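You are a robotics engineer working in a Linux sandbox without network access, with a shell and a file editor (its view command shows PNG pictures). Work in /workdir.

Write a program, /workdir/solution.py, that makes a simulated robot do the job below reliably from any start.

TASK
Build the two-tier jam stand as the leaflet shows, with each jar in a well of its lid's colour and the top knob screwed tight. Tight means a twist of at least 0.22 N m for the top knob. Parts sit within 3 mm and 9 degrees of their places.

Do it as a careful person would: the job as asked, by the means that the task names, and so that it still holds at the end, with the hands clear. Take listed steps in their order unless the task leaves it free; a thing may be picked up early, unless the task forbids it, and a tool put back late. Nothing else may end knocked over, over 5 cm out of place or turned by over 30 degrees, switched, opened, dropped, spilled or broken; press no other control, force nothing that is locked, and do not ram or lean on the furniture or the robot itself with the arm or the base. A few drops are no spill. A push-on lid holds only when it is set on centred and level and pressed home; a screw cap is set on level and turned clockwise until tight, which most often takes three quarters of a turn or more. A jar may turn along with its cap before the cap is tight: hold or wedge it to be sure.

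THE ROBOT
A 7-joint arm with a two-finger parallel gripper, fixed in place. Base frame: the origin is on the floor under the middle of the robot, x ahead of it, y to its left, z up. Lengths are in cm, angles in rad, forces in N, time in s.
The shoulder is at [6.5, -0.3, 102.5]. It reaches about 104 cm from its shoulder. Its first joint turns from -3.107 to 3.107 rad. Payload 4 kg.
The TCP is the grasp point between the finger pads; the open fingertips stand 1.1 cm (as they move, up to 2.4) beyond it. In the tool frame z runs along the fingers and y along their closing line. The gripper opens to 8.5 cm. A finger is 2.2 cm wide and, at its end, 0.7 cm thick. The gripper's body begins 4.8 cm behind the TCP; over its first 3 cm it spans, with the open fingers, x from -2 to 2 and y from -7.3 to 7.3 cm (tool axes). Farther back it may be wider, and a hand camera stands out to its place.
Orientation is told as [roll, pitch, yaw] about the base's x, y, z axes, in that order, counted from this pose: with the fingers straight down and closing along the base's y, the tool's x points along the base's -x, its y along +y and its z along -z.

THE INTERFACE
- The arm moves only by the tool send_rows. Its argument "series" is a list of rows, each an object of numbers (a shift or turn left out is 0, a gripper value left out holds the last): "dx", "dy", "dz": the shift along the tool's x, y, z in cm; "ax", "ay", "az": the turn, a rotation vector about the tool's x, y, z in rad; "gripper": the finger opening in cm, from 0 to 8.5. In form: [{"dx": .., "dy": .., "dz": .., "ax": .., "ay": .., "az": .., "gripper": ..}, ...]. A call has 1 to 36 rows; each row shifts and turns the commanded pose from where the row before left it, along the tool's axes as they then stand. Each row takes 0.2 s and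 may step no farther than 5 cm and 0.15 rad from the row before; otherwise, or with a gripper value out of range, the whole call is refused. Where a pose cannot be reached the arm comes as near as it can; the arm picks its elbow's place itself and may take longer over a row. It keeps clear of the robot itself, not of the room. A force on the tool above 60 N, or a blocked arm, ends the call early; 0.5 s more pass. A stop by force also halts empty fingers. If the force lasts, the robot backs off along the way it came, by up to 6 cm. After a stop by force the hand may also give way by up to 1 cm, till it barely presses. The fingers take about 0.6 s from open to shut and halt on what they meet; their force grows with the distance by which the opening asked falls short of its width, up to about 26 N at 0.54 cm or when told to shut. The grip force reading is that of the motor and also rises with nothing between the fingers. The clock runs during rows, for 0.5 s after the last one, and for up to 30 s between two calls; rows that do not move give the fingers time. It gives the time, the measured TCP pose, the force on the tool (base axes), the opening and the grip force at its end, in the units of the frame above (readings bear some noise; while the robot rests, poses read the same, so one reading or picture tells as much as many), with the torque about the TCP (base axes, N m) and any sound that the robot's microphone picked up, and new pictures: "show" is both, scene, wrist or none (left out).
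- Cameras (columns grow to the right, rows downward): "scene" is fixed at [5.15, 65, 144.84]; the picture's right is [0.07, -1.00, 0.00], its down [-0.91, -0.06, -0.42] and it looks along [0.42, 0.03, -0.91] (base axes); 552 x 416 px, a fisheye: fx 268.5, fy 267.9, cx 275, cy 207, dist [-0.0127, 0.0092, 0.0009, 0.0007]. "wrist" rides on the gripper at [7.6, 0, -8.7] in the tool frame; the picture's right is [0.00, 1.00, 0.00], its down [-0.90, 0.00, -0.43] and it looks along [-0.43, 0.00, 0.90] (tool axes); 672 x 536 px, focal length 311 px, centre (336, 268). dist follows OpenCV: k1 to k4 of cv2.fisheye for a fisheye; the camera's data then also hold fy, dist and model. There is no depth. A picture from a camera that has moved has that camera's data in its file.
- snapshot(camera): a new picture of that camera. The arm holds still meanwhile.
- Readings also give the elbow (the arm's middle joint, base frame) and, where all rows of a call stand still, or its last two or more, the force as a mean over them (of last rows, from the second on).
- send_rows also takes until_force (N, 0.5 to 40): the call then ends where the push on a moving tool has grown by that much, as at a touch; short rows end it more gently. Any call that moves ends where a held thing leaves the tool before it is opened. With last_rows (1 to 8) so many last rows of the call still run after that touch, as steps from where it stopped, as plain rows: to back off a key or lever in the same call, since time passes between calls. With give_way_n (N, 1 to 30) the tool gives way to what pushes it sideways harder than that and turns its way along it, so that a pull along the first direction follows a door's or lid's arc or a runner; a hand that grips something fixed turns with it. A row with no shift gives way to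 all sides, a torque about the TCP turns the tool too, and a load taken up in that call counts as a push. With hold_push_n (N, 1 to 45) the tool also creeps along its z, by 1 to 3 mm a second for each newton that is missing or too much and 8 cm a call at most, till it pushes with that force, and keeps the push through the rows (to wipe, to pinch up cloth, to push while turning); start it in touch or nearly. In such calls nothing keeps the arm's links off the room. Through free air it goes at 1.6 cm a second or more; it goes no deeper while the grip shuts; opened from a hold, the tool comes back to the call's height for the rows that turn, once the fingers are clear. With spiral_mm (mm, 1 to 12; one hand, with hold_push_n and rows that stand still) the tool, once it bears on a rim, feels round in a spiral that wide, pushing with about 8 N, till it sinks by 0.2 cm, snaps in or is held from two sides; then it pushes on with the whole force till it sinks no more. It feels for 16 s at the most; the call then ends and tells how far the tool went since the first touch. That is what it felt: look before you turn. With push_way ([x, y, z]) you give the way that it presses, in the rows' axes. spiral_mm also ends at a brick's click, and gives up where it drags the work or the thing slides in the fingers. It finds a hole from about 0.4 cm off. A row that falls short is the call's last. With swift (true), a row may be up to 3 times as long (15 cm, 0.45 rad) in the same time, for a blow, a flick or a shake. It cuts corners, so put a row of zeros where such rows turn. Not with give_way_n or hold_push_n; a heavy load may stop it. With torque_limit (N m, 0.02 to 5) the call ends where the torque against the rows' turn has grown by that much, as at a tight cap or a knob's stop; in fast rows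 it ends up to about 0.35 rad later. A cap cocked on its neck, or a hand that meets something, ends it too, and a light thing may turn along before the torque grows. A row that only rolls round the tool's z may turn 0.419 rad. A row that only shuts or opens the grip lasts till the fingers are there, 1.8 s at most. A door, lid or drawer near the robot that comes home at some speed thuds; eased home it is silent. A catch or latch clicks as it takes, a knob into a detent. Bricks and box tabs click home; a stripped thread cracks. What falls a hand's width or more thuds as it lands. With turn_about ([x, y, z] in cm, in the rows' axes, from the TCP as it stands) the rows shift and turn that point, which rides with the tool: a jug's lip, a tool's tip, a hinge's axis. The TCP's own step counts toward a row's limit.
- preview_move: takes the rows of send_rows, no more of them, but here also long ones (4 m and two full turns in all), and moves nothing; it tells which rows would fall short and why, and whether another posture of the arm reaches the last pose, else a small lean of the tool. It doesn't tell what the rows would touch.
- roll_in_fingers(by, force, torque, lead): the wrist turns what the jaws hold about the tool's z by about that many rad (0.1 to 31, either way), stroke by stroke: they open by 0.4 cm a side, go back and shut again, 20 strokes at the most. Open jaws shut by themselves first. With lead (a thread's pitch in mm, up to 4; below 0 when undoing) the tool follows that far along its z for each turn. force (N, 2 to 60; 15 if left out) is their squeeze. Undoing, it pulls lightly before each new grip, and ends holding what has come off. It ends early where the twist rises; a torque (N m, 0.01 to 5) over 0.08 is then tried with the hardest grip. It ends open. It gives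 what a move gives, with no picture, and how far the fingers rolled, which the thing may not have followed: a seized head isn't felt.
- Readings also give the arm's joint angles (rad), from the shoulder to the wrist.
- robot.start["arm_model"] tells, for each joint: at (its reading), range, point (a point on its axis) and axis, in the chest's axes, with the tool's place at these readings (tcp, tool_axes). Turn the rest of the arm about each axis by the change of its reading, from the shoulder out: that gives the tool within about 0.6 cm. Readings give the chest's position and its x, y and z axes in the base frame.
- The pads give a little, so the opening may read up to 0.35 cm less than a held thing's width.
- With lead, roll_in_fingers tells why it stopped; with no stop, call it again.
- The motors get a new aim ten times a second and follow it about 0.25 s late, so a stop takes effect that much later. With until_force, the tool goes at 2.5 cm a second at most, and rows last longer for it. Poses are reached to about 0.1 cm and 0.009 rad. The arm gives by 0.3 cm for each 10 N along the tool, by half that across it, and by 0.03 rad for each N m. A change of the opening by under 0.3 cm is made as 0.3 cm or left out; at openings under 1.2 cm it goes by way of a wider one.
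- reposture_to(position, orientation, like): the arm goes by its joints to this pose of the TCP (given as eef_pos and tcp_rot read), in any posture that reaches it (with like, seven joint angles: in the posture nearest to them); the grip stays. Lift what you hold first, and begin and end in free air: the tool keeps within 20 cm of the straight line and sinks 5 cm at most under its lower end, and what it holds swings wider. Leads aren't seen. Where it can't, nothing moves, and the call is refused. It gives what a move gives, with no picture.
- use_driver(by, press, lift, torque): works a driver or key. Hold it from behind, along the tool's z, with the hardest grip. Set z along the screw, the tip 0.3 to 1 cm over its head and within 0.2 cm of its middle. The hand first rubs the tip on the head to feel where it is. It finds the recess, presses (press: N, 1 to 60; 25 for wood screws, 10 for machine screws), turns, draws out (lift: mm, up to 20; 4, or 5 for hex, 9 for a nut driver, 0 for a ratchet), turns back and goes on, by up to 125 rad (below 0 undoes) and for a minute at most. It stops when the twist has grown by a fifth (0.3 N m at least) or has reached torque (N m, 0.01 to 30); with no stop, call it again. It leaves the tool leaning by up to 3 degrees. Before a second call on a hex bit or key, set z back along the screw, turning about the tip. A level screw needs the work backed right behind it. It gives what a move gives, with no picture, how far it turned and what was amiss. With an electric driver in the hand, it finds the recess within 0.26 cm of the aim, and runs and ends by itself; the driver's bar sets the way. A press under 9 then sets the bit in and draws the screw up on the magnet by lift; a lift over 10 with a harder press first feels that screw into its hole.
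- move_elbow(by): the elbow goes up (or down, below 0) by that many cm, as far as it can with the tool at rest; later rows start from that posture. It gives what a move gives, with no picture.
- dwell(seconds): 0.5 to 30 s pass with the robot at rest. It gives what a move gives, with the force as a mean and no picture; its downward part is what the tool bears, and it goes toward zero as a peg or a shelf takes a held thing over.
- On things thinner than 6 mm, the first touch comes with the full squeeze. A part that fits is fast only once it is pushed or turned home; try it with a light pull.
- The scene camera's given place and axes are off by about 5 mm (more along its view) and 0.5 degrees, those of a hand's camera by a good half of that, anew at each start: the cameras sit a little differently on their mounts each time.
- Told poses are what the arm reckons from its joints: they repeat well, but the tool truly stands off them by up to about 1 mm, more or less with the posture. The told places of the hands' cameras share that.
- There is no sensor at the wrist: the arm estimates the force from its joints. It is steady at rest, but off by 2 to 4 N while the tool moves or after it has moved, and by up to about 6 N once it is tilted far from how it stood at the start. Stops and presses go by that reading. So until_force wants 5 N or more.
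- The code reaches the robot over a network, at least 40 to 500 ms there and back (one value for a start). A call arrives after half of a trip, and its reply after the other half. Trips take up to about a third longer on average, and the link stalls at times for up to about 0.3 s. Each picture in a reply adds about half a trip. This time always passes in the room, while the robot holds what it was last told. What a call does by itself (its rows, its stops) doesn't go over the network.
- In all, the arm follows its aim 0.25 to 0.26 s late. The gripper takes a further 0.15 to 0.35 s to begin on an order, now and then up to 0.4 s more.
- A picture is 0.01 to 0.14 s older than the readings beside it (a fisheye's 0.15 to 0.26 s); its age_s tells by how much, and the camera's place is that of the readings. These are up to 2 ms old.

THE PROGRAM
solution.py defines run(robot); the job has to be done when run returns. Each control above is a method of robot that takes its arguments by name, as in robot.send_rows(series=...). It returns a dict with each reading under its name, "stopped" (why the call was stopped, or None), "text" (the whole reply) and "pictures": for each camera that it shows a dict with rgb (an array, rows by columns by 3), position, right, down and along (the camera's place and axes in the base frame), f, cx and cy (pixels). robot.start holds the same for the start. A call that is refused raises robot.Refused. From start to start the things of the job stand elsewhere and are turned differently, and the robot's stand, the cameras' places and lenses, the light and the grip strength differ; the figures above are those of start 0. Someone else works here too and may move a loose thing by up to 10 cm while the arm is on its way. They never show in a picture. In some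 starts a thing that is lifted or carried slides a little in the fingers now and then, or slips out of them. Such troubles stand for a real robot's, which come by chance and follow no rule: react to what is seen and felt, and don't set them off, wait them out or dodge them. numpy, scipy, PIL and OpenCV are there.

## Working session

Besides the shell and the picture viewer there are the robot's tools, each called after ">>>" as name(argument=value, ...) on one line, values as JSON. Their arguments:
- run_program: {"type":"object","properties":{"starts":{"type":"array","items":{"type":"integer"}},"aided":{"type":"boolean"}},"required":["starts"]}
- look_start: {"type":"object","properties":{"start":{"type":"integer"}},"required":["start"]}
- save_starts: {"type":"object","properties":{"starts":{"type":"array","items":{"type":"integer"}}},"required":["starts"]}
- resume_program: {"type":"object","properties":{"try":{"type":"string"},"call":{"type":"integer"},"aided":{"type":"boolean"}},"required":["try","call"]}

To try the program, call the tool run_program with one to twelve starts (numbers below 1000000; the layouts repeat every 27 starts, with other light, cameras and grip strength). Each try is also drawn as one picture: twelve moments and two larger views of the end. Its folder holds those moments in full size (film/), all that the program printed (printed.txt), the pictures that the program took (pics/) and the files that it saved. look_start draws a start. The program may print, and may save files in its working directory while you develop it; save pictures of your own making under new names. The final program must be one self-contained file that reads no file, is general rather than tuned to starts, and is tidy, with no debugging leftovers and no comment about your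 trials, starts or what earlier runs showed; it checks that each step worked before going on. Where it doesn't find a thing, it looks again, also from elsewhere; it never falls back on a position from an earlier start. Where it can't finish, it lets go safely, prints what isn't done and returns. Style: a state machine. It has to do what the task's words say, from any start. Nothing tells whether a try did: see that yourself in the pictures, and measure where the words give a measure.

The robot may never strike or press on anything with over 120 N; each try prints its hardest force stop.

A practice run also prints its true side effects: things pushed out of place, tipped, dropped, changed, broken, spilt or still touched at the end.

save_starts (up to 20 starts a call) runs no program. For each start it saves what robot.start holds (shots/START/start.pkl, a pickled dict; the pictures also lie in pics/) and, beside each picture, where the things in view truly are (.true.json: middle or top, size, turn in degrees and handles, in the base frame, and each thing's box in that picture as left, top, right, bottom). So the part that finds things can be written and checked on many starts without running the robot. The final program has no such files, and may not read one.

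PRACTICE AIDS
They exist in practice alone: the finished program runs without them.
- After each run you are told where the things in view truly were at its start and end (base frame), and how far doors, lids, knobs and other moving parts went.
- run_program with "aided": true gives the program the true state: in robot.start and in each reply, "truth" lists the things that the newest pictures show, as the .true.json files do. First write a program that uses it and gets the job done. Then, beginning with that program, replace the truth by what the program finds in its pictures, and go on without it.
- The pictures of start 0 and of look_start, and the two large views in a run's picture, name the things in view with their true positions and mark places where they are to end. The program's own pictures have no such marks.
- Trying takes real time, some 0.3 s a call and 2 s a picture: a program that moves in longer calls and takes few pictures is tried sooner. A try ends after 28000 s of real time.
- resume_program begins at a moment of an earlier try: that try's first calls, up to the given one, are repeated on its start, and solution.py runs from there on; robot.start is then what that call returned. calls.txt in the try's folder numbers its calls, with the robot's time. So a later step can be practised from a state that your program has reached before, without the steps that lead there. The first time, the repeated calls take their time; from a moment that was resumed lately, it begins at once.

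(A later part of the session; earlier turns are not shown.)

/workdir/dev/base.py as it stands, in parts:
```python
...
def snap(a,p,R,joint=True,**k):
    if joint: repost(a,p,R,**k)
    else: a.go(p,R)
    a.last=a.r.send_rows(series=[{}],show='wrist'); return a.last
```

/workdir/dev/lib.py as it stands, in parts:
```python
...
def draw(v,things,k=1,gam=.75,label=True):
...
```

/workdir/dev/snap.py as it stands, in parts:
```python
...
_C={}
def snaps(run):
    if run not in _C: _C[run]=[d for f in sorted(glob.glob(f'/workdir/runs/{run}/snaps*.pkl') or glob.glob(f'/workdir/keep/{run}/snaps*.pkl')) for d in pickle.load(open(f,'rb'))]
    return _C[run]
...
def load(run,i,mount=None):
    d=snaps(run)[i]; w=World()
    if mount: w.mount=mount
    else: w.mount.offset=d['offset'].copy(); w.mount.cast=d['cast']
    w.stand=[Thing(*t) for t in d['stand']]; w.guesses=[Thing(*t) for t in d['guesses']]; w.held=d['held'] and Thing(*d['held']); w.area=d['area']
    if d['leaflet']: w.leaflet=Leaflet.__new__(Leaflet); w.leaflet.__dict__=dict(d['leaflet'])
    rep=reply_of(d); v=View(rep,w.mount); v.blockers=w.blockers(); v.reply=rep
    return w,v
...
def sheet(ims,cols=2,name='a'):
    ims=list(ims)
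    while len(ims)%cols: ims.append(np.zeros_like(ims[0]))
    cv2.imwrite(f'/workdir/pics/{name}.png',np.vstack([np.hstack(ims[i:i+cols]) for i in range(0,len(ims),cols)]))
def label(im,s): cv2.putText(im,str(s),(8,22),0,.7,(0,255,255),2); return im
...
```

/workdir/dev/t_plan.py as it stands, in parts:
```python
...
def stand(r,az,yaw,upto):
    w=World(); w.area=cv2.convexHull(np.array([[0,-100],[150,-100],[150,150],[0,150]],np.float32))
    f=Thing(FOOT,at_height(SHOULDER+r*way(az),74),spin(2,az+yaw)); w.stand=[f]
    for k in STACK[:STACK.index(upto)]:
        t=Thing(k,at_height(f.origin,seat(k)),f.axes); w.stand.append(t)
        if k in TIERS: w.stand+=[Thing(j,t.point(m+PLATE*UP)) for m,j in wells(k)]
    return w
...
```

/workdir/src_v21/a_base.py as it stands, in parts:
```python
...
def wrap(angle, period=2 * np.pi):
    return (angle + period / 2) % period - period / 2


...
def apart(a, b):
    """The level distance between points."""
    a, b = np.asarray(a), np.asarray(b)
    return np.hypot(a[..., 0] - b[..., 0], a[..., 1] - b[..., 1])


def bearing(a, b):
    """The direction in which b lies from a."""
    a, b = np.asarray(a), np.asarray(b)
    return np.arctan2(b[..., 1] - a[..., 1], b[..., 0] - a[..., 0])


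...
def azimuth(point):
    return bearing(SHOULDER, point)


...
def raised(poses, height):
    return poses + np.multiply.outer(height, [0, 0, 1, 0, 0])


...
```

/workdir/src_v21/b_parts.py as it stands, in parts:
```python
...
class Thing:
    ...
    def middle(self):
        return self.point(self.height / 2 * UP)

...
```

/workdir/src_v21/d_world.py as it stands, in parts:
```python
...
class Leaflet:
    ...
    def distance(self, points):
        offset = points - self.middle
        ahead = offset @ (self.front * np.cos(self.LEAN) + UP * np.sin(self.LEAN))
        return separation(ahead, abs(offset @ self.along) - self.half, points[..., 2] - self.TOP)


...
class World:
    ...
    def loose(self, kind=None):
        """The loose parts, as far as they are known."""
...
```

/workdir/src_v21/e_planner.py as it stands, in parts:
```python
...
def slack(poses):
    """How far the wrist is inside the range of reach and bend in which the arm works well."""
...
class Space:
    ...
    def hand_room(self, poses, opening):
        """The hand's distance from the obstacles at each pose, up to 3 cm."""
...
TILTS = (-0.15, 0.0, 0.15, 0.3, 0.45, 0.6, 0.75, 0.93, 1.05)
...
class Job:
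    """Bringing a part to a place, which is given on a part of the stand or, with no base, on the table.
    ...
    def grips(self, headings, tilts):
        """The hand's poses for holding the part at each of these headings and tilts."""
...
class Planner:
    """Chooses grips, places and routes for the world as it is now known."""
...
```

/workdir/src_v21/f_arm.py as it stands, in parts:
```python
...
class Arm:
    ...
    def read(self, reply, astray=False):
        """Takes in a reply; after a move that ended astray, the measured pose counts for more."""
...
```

```bash
cd /workdir && sed -n '/^def route_options/,/^class Job/p;/^def between_pads/,/    def vantage/p' src/e_planner.py; grep -n "TILTS\|_PLAY\|^GRIP\|^HIGH\|^PAD" src/a_base.py src/e_planner.py | head -8
```

```text
def route_options(start, end, inland=None):
    """Routes that rise, go to a point on the way, change their height, go on and sink; the best first.

    An empty hand keeps high. For a load, inland tells how far points are from the table's
    edge: it keeps low, and most so near the edge.
    """
    vias = np.vstack([np.linspace(start[:3], end[:3], 5)] + [end[:3] + r * circle(10) for r in (7, 14, 22)])
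    rises = np.array([0, 1.5, 3, 4.5, 6, 8, 10, 13, 17, 22, 26])
    heights = [np.append(own + rises, other) for own, other in ((start[2], end[2]), (end[2], start[2]))]
    heights = [np.unique(z[(z >= z[0]) & (z <= max(HIGH, start[2], end[2]))]) for z in heights]
    which, before, after = combinations(range(len(vias)), *heights).T
    which = which.astype(int)
    share = (apart(start, vias) + 0.01) / (apart(start, vias) + apart(vias, end) + 0.02)
    via = np.hstack([vias, start[3:] + np.outer(share, end[3:] - start[3:])])[which]
    routes = np.stack(np.broadcast_arrays(start, start, via, via, end, end), 1)
    routes[:, 1:3, 2], routes[:, 3:5, 2] = before[:, None], after[:, None]
    lengths, levels = span(routes[:, :-1], routes[:, 1:]), (routes[:, :-1, 2] + routes[:, 1:, 2]) / 2
    if inland:
        corners = np.stack(np.broadcast_arrays(start[:3], start[:3], vias, vias, end[:3], end[:3]), 1)
        safety = inland((corners[:, :-1] + corners[:, 1:]).reshape(-1, 3) / 2).reshape(-1, 5)[which]
        tolls = (levels - TABLE) * (0.15 + 0.6 * ramp(safety, 19, 2)) + 10 * ramp(safety, 5, -1)
    else:
        tolls = 0.05 * abs(HIGH - levels)
    routes = routes[np.argsort((lengths * (1 + tolls)).sum(1))]
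    return routes[slack(routes).min(1) > min(0, slack(start), slack(end)) - 0.3]


class Space:
    """Obstacles, and the room that they leave to the hand, its load and the arm."""

    def __init__(self, things, leaflet):
        self.leaflet = leaflet
        self.solids = np.vstack([[*SHOULDER[:2], 6.0, TABLE, 108.0], [*MAST, 4.5, TABLE, 170.0], solids_of(things)])
        beads = []
        for x, y, r, bottom, top in self.solids:
            if top - bottom > 5 * r:
                beads += [(x, y, z, r) for z in np.arange(top - 0.5 * r, bottom, -r)]
            else:
                rim = np.vstack([r * circle(int(7 * r) + 4), 0 * UP]) + (x, y, 0)
                beads += [(px, py, z, 0) for z in np.arange(top, bottom, -2.0) for px, py, _ in rim]
        self.beads = np.array(beads)

    def point_room(self, points, solids):
        room = cylinder_gaps(points, solids)
        return np.minimum(room, self.leaflet.distance(points)) if self.leaflet else room

    def hand_room(self, poses, opening):
        """The hand's distance from the obstacles at each pose, up to 3 cm."""
        shape, poses = poses.shape[:-1], poses.reshape(-1, 5)
        axes, boxes = axes_at(poses), hand_boxes(opening)
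        corners = np.vstack([combinations(*ranges) for ranges in boxes])
        corners = poses[:, None, :3] + np.vstack([corners, corners * [1, -1, 1]]) @ axes.transpose(0, 2, 1)
        near = (apart(poses[:, None], self.solids) - self.solids[:, 2]).min(0) < 18
        near[0] = True
        room = np.minimum(self.point_room(corners, self.solids[near]).min(1), 3.0)
        local = (self.beads[:, :3] - poses[:, None, :3]) @ axes
        local[..., 1] = abs(local[..., 1])
        reach = 3 + self.beads[:, 3:]
        inside = (local > boxes[..., 0].min(0) - reach) & (local < boxes[..., 1].max(0) + reach)
        pose, bead = np.nonzero(inside.all(-1))
        gaps = abs(local[pose, bead][:, None] - boxes.mean(2)) - np.diff(boxes)[..., 0] / 2
        np.minimum.at(room, pose, separation(*gaps.T).min(0) - self.beads[bead, 3])
        return room.reshape(shape)

    def load_room(self, poses, load, shape):
        """The distance from the obstacles of a load (in the tool frame) whose solids lie so about its middle."""
        middle = poses[..., :3] + axes_at(poses) @ load.middle
        room, z = np.full(middle.shape[:-1], 3.0), middle[..., 2:]
        sideways = apart(middle[..., None, :], self.solids) - self.solids[:, 2]
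        for r, bottom, top in shape:
            upright = np.maximum(self.solids[:, 3] - z - top, z + bottom - self.solids[:, 4])
            room = np.minimum(room, separation(sideways - r, upright).min(-1))
            if self.leaflet:
                room = np.minimum(room, self.leaflet.distance(middle + bottom * UP - r * self.leaflet.front))
        return room

    def strain(self, q, path):
        """For each start posture, how hard the arm finds it to follow a path: 0 is easy, above 5 too hard."""
        worst, links = np.zeros(len(q)), []
        for pose, turn in zip(path, axes_at(path)):
            axes, points, tcp, tool = chain(q)
            jacobian = np.concatenate([np.cross(axes, tcp[:, None] - points) / 100, axes], 2)
            error = np.hstack([(pose[:3] - tcp) / 100, np.cross(tool, turn, axisa=1, axisb=0).sum(1) / 2])
            normal = jacobian.transpose(0, 2, 1) @ jacobian + 1e-5 * np.eye(6)
            step = (jacobian @ np.linalg.solve(normal, error[..., None]))[..., 0]
            q = q + step
            worst = np.maximum(worst, 6 * ramp(abs(step).max(1), 0.07, 0.3) * bool(links))
            worst = np.maximum(worst, 6 * ramp((JOINT_LIMITS - abs(q)).min(1), 0.3, 0.02))
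            links.append(np.linspace(points[:, 3], points[:, 5], 6, axis=1))
            links.append(np.linspace(points[:, 3], points[:, 1], 6, axis=1))
        links = np.concatenate(links, 1)
        room = self.point_room(links, self.solids[1:]).min(1) - 4.6
        return np.maximum(worst, 6 * np.maximum(ramp(room, 3.5, 1.0), ramp(links[..., 2].min(1), 88, 82)))

    def route(self, start, end, opening, load=None, inland=None):
        """The best free route from one pose to another, or None."""
        ends = np.array([start, end])
        tests = [(lambda poses: self.hand_room(poses, opening))]
        if load:
            carried = load.out_of(start[:3], axes_at(start))
            shape = carried.solids()[:, 2:] - carried.middle[2] * np.array([0, 1, 1])
            if abs(end[4] - start[4]) > 0.3:
                shape = np.hypot(load.radius, load.height / 2) * np.array([[1, -1, 1]])
            shape[:, 1] -= SLIDE * (load.kind != FOOT)
            tests.insert(0, lambda poses: self.load_room(poses, load, shape))
        needs = [np.minimum(room(ends), 0) * [1, 0] + 0.8 * np.maximum(room(ends), 0) - 0.1 for room in tests]

        def is_free(leg):
            path = spaced(leg, 1.5)
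            away = 0.2 * apart(path[:, None], ends)
            return slack(path).min() > min(0, *slack(ends)) - 0.3 and all(
                (room(path) >= np.minimum((need + away).min(1), 1.3)).all() for room, need in zip(tests, needs))

        routes = route_options(start, end, load and (lambda points: inland(points) + load.radius))
        legs = np.stack([routes[:, :-1], routes[:, 1:]], 2)
        _, first, names = np.unique(legs.reshape(-1, 10).round(3), axis=0, return_index=True, return_inverse=True)
        legs, names = legs.reshape(-1, 2, 5)[first], names.reshape(len(routes), -1)
        free = np.full(len(legs), np.nan)
        for _ in range(400):
            left = np.flatnonzero((free[names] != 0).all(1))
            if not len(left):
                break
            untested = [name for name in names[left[0], [0, 4, 3, 1, 2]] if np.isnan(free[name])]
            if not untested:
                return routes[left[0]]
            free[untested[0]] = is_free(legs[untested[0]])
        return None

    def stance_cost(self, poses, opening, rise):
        """How awkward it is to come straight down on each of these poses; infinite where it cannot be done."""
        columns = raised(poses[:, None], np.linspace(0, rise, int(rise / 2.5) + 2))
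        reach, cost = slack(columns).min(1), np.full(len(poses), np.inf)
        within = (reach > 0) & (abs(poses[:, 4] - np.mean(TURNING_TILTS)) < np.pi / 4 + 0.12)
        if within.any():
            room = self.hand_room(columns[within], opening).min(1)
            cost[within] = np.where(room > 0.2, 4 * ramp(room, 1.4, 0.2) ** 2, np.inf)
        return cost + 2 * ramp(reach, 4, 0) ** 2 + 0.4 * wrap(poses[:, 3] - azimuth(poses)) ** 2


# ---------------------------------------------------------------- planning a transfer

# For each kind: its width between the pads, and the height on it of the fingers' lowest corner.
GRIP = {RED: (4.15, 1.4), ORANGE: (4.15, 1.4), PURPLE: (4.15, 1.4), FOOT: (1.0, 6.5),
        LARGE: (2.5, 1.1), SMALL: (2.5, 1.5), BLACK: (2.45, 0.35), BRASS: (2.45, 2.6), GREEN: (2.45, 1.5),
        WASHER: (3.2, 0.15), KNOB: (3.2, 1.3)}
TILTS = (-0.15, 0.0, 0.15, 0.3, 0.45, 0.6, 0.75, 0.93, 1.05)
TURNING_TILTS = (TILTS[-1] - np.pi / 2, TILTS[-1])  # between these, a fallen part gets a quarter turn
TAKING_PLAY, LEAVING_PLAY = 1.6, 0.9  # by how much the fingers are wider than the part

Plan = namedtuple("Plan", "grip joints")


class Job:
def between_pads(load):
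    """A load (in the tool frame) as the pads set it: midway between them, and square to them."""
    axis, middle = load.axes[:, 2], load.middle
    square = unit(axis * ([0, 1, 0] if abs(axis[1]) > 0.7 else [1, 0, 1]))
    return Thing(load.kind, middle * [1, 0, 1] - load.height / 2 * square, rot(np.cross(axis, square)) @ load.axes)


def placings(load, goal, headings):
    """The hand's poses that bring a load (in the tool frame) to a goal, at these headings."""
    k = 2 if abs(load.axes[1, 2]) < 0.7 else 0  # an axis of the load that swings with the tilt
    held, wanted = load.axes[:, k], goal.axes[:, k] @ attitude(headings, 0.0)
    tilt = wrap(np.arctan2(held[0], -held[2]) - np.arctan2(wanted[:, 0], -wanted[:, 2]))
    return np.column_stack([goal.origin - attitude(headings, tilt) @ load.origin, headings, tilt])


class Planner:
    """Chooses grips, places and routes for the world as it is now known."""

    def __init__(self, world, without=None, things=None):
        self.world = world
        self.space = Space([t for t in things or world.obstacles() if t is not without], world.leaflet)

    def route(self, start, end, opening, load=None):
        return self.space.route(start, end, opening, load, self.world.inland)

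    def best_posture(self, path):
        """The posture in which to begin a path, and its cost."""
        joints = postures(path[0])
        strain = self.space.strain(joints, path)
        cost = np.where(strain < 5, strain, 50) + 0.15 * abs(joints[:, [2, 4]]).sum(1)
        return joints[np.argmin(cost)], cost.min()

    def easy_route(self, start, end, opening, joints):
        """A short route for the empty hand that the arm can follow from this posture, or None."""
        route = self.route(start, end, opening) if span(start, end) < 45 else None
        return route if route is not None and self.space.strain(joints[None], spaced(route, 1.5))[0] < 4 else None

    def vantage(self, point, turn, distance, height, tilt):
src/a_base.py:18:HIGH = 106.0  # a hand at this height is above everything on the table
src/e_planner.py:231:        within = (reach > 0) & (abs(poses[:, 4] - np.mean(TURNING_TILTS)) < np.pi / 4 + 0.12)
src/e_planner.py:241:GRIP = {RED: (4.15, 1.4), ORANGE: (4.15, 1.4), PURPLE: (4.15, 1.4), FOOT: (1.0, 6.5),
src/e_planner.py:244:TILTS = (-0.15, 0.0, 0.15, 0.3, 0.45, 0.6, 0.75, 0.93, 1.05)
src/e_planner.py:245:TURNING_TILTS = (TILTS[-1] - np.pi / 2, TILTS[-1])  # between these, a fallen part gets a quarter turn
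src/e_planner.py:246:TAKING_PLAY, LEAVING_PLAY = 1.6, 0.9  # by how much the fingers are wider than the part
src/e_planner.py:310:            return TILTS[-2:]
src/e_planner.py:313:        return TURNING_TILTS if self.turning else TILTS
```

```bash
cd /workdir && a=$(sed -n '1,451p' keep/031_start76/log.txt | grep "  pic" | tail -1 | awk '{print $2}'); b=$(sed -n '1,304p' keep/031_start76/log.txt | grep "  pic" | tail -1| awk '{print $2}'); c=$(sed -n '1,755p' keep/031_start63/log.txt | grep "  pic" | tail -1| awk '{print $2}'); echo $a $b $c; python - <<E
import sys; sys.argv=['x']
exec(open('/workdir/dev/snap.py').read())
out=[]; S=[]
for run,i in (('031_start76',$b),('031_start63',$c)):
    w,v=load(run,i); out.append(label(draw(v,w.loose(),label=False),run))
    for t in w.loose():
        if not t.upright: print(t.kind,t.middle.round(1),'axis',round(bearing((0,0),t.axes[:,2]),2),'from post',round(bearing(w.stand[0].origin,t.middle),2),apart(w.stand[0].origin,t.middle).round(1),'az',azimuth(t.middle).round(2),'leaflet',w.leaflet.distance(t.middle).round(1))
sheet(out)
pickle.dump([(r,i,snaps(r)[i]) for r,i in (('031_start76',$a+4),('031_start63',$c+1))],open('dev/rim.pkl','wb'))
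E
```

```text
89 64 181
red jar [54.8 52.6 76.1] axis -1.19 from post 0.82 14.3 az 0.82 leaflet 11.1
green sleeve [28.  46.4 75.2] axis 1.59 from post 2.89 12.5 az 1.13 leaflet 28.8
```

View /workdir/pics/a.png

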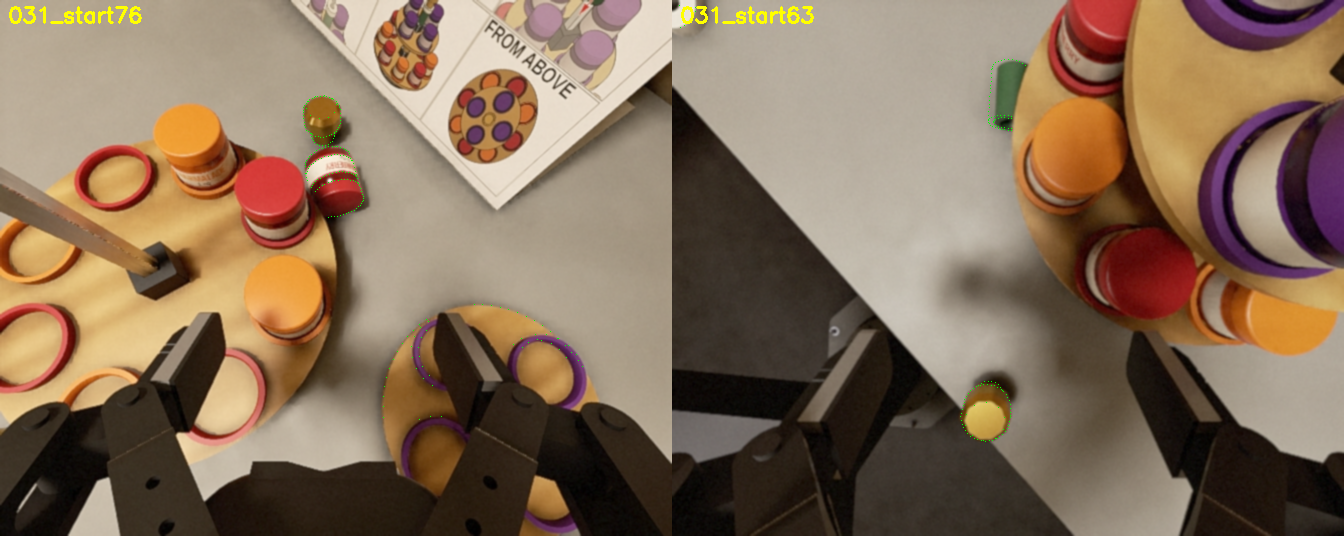

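```bash
cd /workdir && sed -n '/    def vantage/,/^# -.*choosing/p' src/e_planner.py | sed -n '12,$p'; sed -n '/^def hand_boxes/,/^$/p;/^def attitude/,/^$/p;/^def fingertip/,/^$/p' src/a_base.py; cat > dev/t_rim.py <<'E'
import sys; sys.argv=['x']
exec(open('/workdir/dev/snap.py').read())
np.set_printoptions(precision=1,suppress=True,linewidth=160)
for run,i,d in pickle.load(open('dev/rim.pkl','rb')):
    _C[run]={i:d}; w,v=load(run,i); w.held=None
    t=next(t for t in w.loose() if not t.upright); P=Planner(w,t)
    for endwise in (False,True):
        j=Job(t,t,endwise=endwise)
        for h in bearing((0,0),t.axes[:,2])+np.array([0,np.pi])+endwise*np.pi/2:
            g=j.grips([h],TILTS)
            print(run,endwise,'turn %.1f'%wrap(h-azimuth(t.middle)),'slack',slack(g).min().round(1),'room',P.space.hand_room(g,j.width+1.6),'col',P.space.hand_room(raised(g[:,None],np.linspace(0,j.hover,5)),j.width+1.6).min(1))
E
python dev/t_rim.py
```

```text
    def stances(self, poses, opening, rise):
        """The possible ones of these poses with their costs; one that has failed before costs more."""
        cost = self.space.stance_cost(poses, opening, rise)
        cost += sum(3 * ramp(span(failed, poses), 10, 0) for failed in self.world.failed)
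        return poses[cost < np.inf], cost[cost < np.inf]

    def grip_options(self, job):
        """The possible grips for a job, with their costs."""
        poses = job.grips(job.headings(job.thing), job.tilts())
        poses, cost = self.stances(poses, job.width + TAKING_PLAY, job.hover)
        return poses, cost + (poses[:, 4] - 0.3) ** 2

    def reaches(self, thing):
        """Whether the arm gets at a thing with ease."""
        job = Job(thing, thing)
        poses, costs = self.grip_options(job)
        for i in np.argsort(costs)[:4]:
            approach = self.route(perch(poses[i]), raised(poses[i], job.hover), OPEN)
            if approach is not None:
                path = spaced(np.vstack([approach, poses[i]]), 1.5)
                if costs[i] + self.best_posture(path)[1] < 4.2:
                    return True
        return False

    def place_options(self, job, load):
        """The possible poses for setting a load down, with their costs."""
        goal = job.goal()
        return self.stances(placings(load, goal, job.headings(goal)), job.width + LEAVING_PLAY, job.retreat())

    def carry_path(self, job, load, start, place):
        """The route from start to the stopover for a place and the path of the whole delivery, or None."""
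        end = job.stopover(place)
        route = self.route(start, end, job.width, load) if slack(end) > 0 else None
        ceiling = max(start[2], end[2]) + 0.5 if job.kind == FOOT else np.inf  # the foot is too heavy to lift high
        if route is None or route[:, 2].max() > ceiling:
            return None
        return route, spaced(np.vstack([route, raised(place, job.rise()), place]), 1.5)

    def transfer(self, job):
        """The best grip for a job and the posture in which to begin it, or None."""
        options, places = [], {}
        for grip, cost in zip(*self.grip_options(job)):
            load = job.thing.into(grip[:3], axes_at(grip))
            hold = (grip[4], *load.axes[:, 2].round(1))
            if hold not in places:
                places[hold] = self.place_options(job, load)
            poses, costs = places[hold]
            costs = cost + costs + 0.3 * (grip[3] - azimuth(grip) - poses[:, 3] + azimuth(poses)) ** 2
            options += [(total, grip, place, load) for total, place in zip(costs, poses)]
        best, plan = np.inf, None
        for cost, grip, place, load in sorted(options, key=lambda option: option[0])[:30]:
            if cost + 0.7 > best:
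                break
            approach = self.route(perch(grip), raised(grip, job.hover), OPEN)
            delivery = self.carry_path(job, load, raised(grip, job.lift), place)
            if approach is not None and delivery:
                joints, strain = self.best_posture(np.vstack([spaced(np.vstack([approach, grip]), 1.5), delivery[1]]))
                if strain < 50 and cost + strain < best:
                    best, plan = cost + strain, Plan(grip, joints)
        return plan

    def delivery(self, job, load, start, joints):
        """The best route for a held load from where it is to the stopover at its goal, or None."""
        poses, costs = self.place_options(job, load)
        costs = costs + 0.3 * (poses[:, 3] - azimuth(poses) - start[3] + azimuth(start)) ** 2
        best, chosen = np.inf, None
        for i in np.argsort(costs)[:12]:
            if costs[i] + 0.5 > best:
                break
            found = self.carry_path(job, load, start, poses[i])
            total = costs[i] + 2 * self.space.strain(joints[None], found[1])[0] if found else np.inf
            if total < best:
                best, chosen = total, found[0]
        return chosen


# ---------------------------------------------------------------- choosing the next job
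def attitude(heading, tilt):
    """The tool's axes at this heading and tilt."""
    return spin(2, heading) @ spin(1, -np.asarray(tilt)) @ np.diag([1.0, -1.0, -1.0])

def fingertip(opening):
    """How far the fingertips stand beyond the TCP."""
    return np.sqrt(5.7 ** 2 - (opening / 2 - 0.65) ** 2) - 3.3

def hand_boxes(opening):
    """One half of the hand, from the fingertip to the wrist, as ranges along the tool's axes."""
    gap, tip = opening / 2, fingertip(opening)
    return np.array([[(-PAD, PAD), (gap, gap + 0.9), (tip - 1.0, tip)],
                     [(-PAD, PAD), (gap, gap + 1.35), (tip - 3.8, tip - 1.0)],
                     [(-1.95, 1.95), (gap, gap + 3.1), (-4.8, tip - 3.8)],
                     [(-2.0, 2.0), (-1.0, 6.4 + 0.22 * gap), (-10.4, -4.8)],
                     [(-5.5, 0.0), (-1.0, 2.0), (-12.4, -8.7)],
                     [(0.0, 10.2), (-1.0, 1.5), (-12.5, -8.4)],
                     [(-3.75, 3.75), (-1.0, 3.75), (-15.0, -10.4)],
                     [(-4.5, 8.6), (-1.0, 4.6), (-17.5, -14.3)],
                     [(-4.5, 4.5), (-1.0, 4.5), (-WRIST_TO_TCP, -17.5)]])
031_start76 False turn -2.0 slack -15.1 room [-1.3 -1.1 -0.8 -0.6 -0.8 -0.9 -0.9 -0.8 -0.7] col [-1.3 -1.1 -0.8 -0.6 -0.8 -0.9 -0.9 -0.8 -0.7]
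031_start76 False turn 1.1 slack -1.4 room [-0.8 -1.1 -1.3 -1.1 -1.5 -1.8 -1.1 -1.5 -2. ] col [-0.8 -1.1 -1.3 -1.2 -1.5 -1.8 -1.5 -1.7 -2. ]
031_start76 True turn -0.4 slack -3.8 room [ 0.1 -0.3 -0.5 -1.1 -1.5 -1.7 -1.9 -1.6 -2. ] col [ 0.1 -0.3 -0.5 -1.1 -1.5 -1.7 -1.9 -1.9 -2. ]
031_start76 True turn 2.7 slack -25.7 room [-0.5 -0.3  0.1  0.6  1.2 -0.2 -4.3 -3.8 -4.9] col [-0.5 -0.3  0.1  0.4  0.3 -0.2 -4.3 -3.8 -4.9]
031_start63 False turn 0.5 slack 2.3 room [-1.6 -1.6 -1.6 -1.6 -1.2 -1.9 -1.8 -1.8 -1.6] col [-1.6 -1.6 -1.9 -1.9 -1.7 -1.9 -1.9 -1.8 -2. ]
031_start63 False turn -2.7 slack -8.9 room [-1.6 -1.6 -1.6 -1.7 -1.1 -1.3 -1.3 -0.9 -0.6] col [-1.9 -1.6 -1.6 -1.7 -1.4 -1.6 -1.5 -1.  -1. ]
031_start63 True turn 2.0 slack 2.4 room [-0.8 -1.1 -1.5 -1.8 -1.9 -2.1 -2.6 -2.6 -2.6] col [-0.8 -1.1 -1.5 -2.  -2.2 -2.2 -2.6 -2.6 -2.6]
031_start63 True turn -1.1 slack 9.6 room [-1.5 -1.2 -1.2 -1.   0.1  0.6  1.2  1.4  1.4] col [-1.5 -1.2 -1.2 -1.2 -0.4 -0.3 -0.5 -0.5 -0.4]
```

```bash
cd /workdir && ls && wc -l src/* && cat build.sh && cat dev/t_rim.py
```

```text
build.sh
dev
keep
log.txt
pics
runs
shots
solution.py
src
src_v15
src_v16
src_v17
src_v18
src_v19
src_v20
src_v21
start0
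   180 src/a_base.py
   248 src/b_parts.py
   478 src/c_vision.py
   306 src/d_world.py
   586 src/e_planner.py
    99 src/f_arm.py
   487 src/g_task.py
  2384 total
#!/bin/sh
cd /workdir; cat src/[a-z]_*.py > solution.py; for f in "$@"; do cat dev/$f.py >> solution.py; done; python -c "import solution" && wc -l solution.py
import sys; sys.argv=['x']
exec(open('/workdir/dev/snap.py').read())
np.set_printoptions(precision=1,suppress=True,linewidth=160)
for run,i,d in pickle.load(open('dev/rim.pkl','rb')):
    _C[run]={i:d}; w,v=load(run,i); w.held=None
    t=next(t for t in w.loose() if not t.upright); P=Planner(w,t)
    for endwise in (False,True):
        j=Job(t,t,endwise=endwise)
        for h in bearing((0,0),t.axes[:,2])+np.array([0,np.pi])+endwise*np.pi/2:
            g=j.grips([h],TILTS)
            print(run,endwise,'turn %.1f'%wrap(h-azimuth(t.middle)),'slack',slack(g).min().round(1),'room',P.space.hand_room(g,j.width+1.6),'col',P.space.hand_room(raised(g[:,None],np.linspace(0,j.hover,5)),j.width+1.6).min(1))
```

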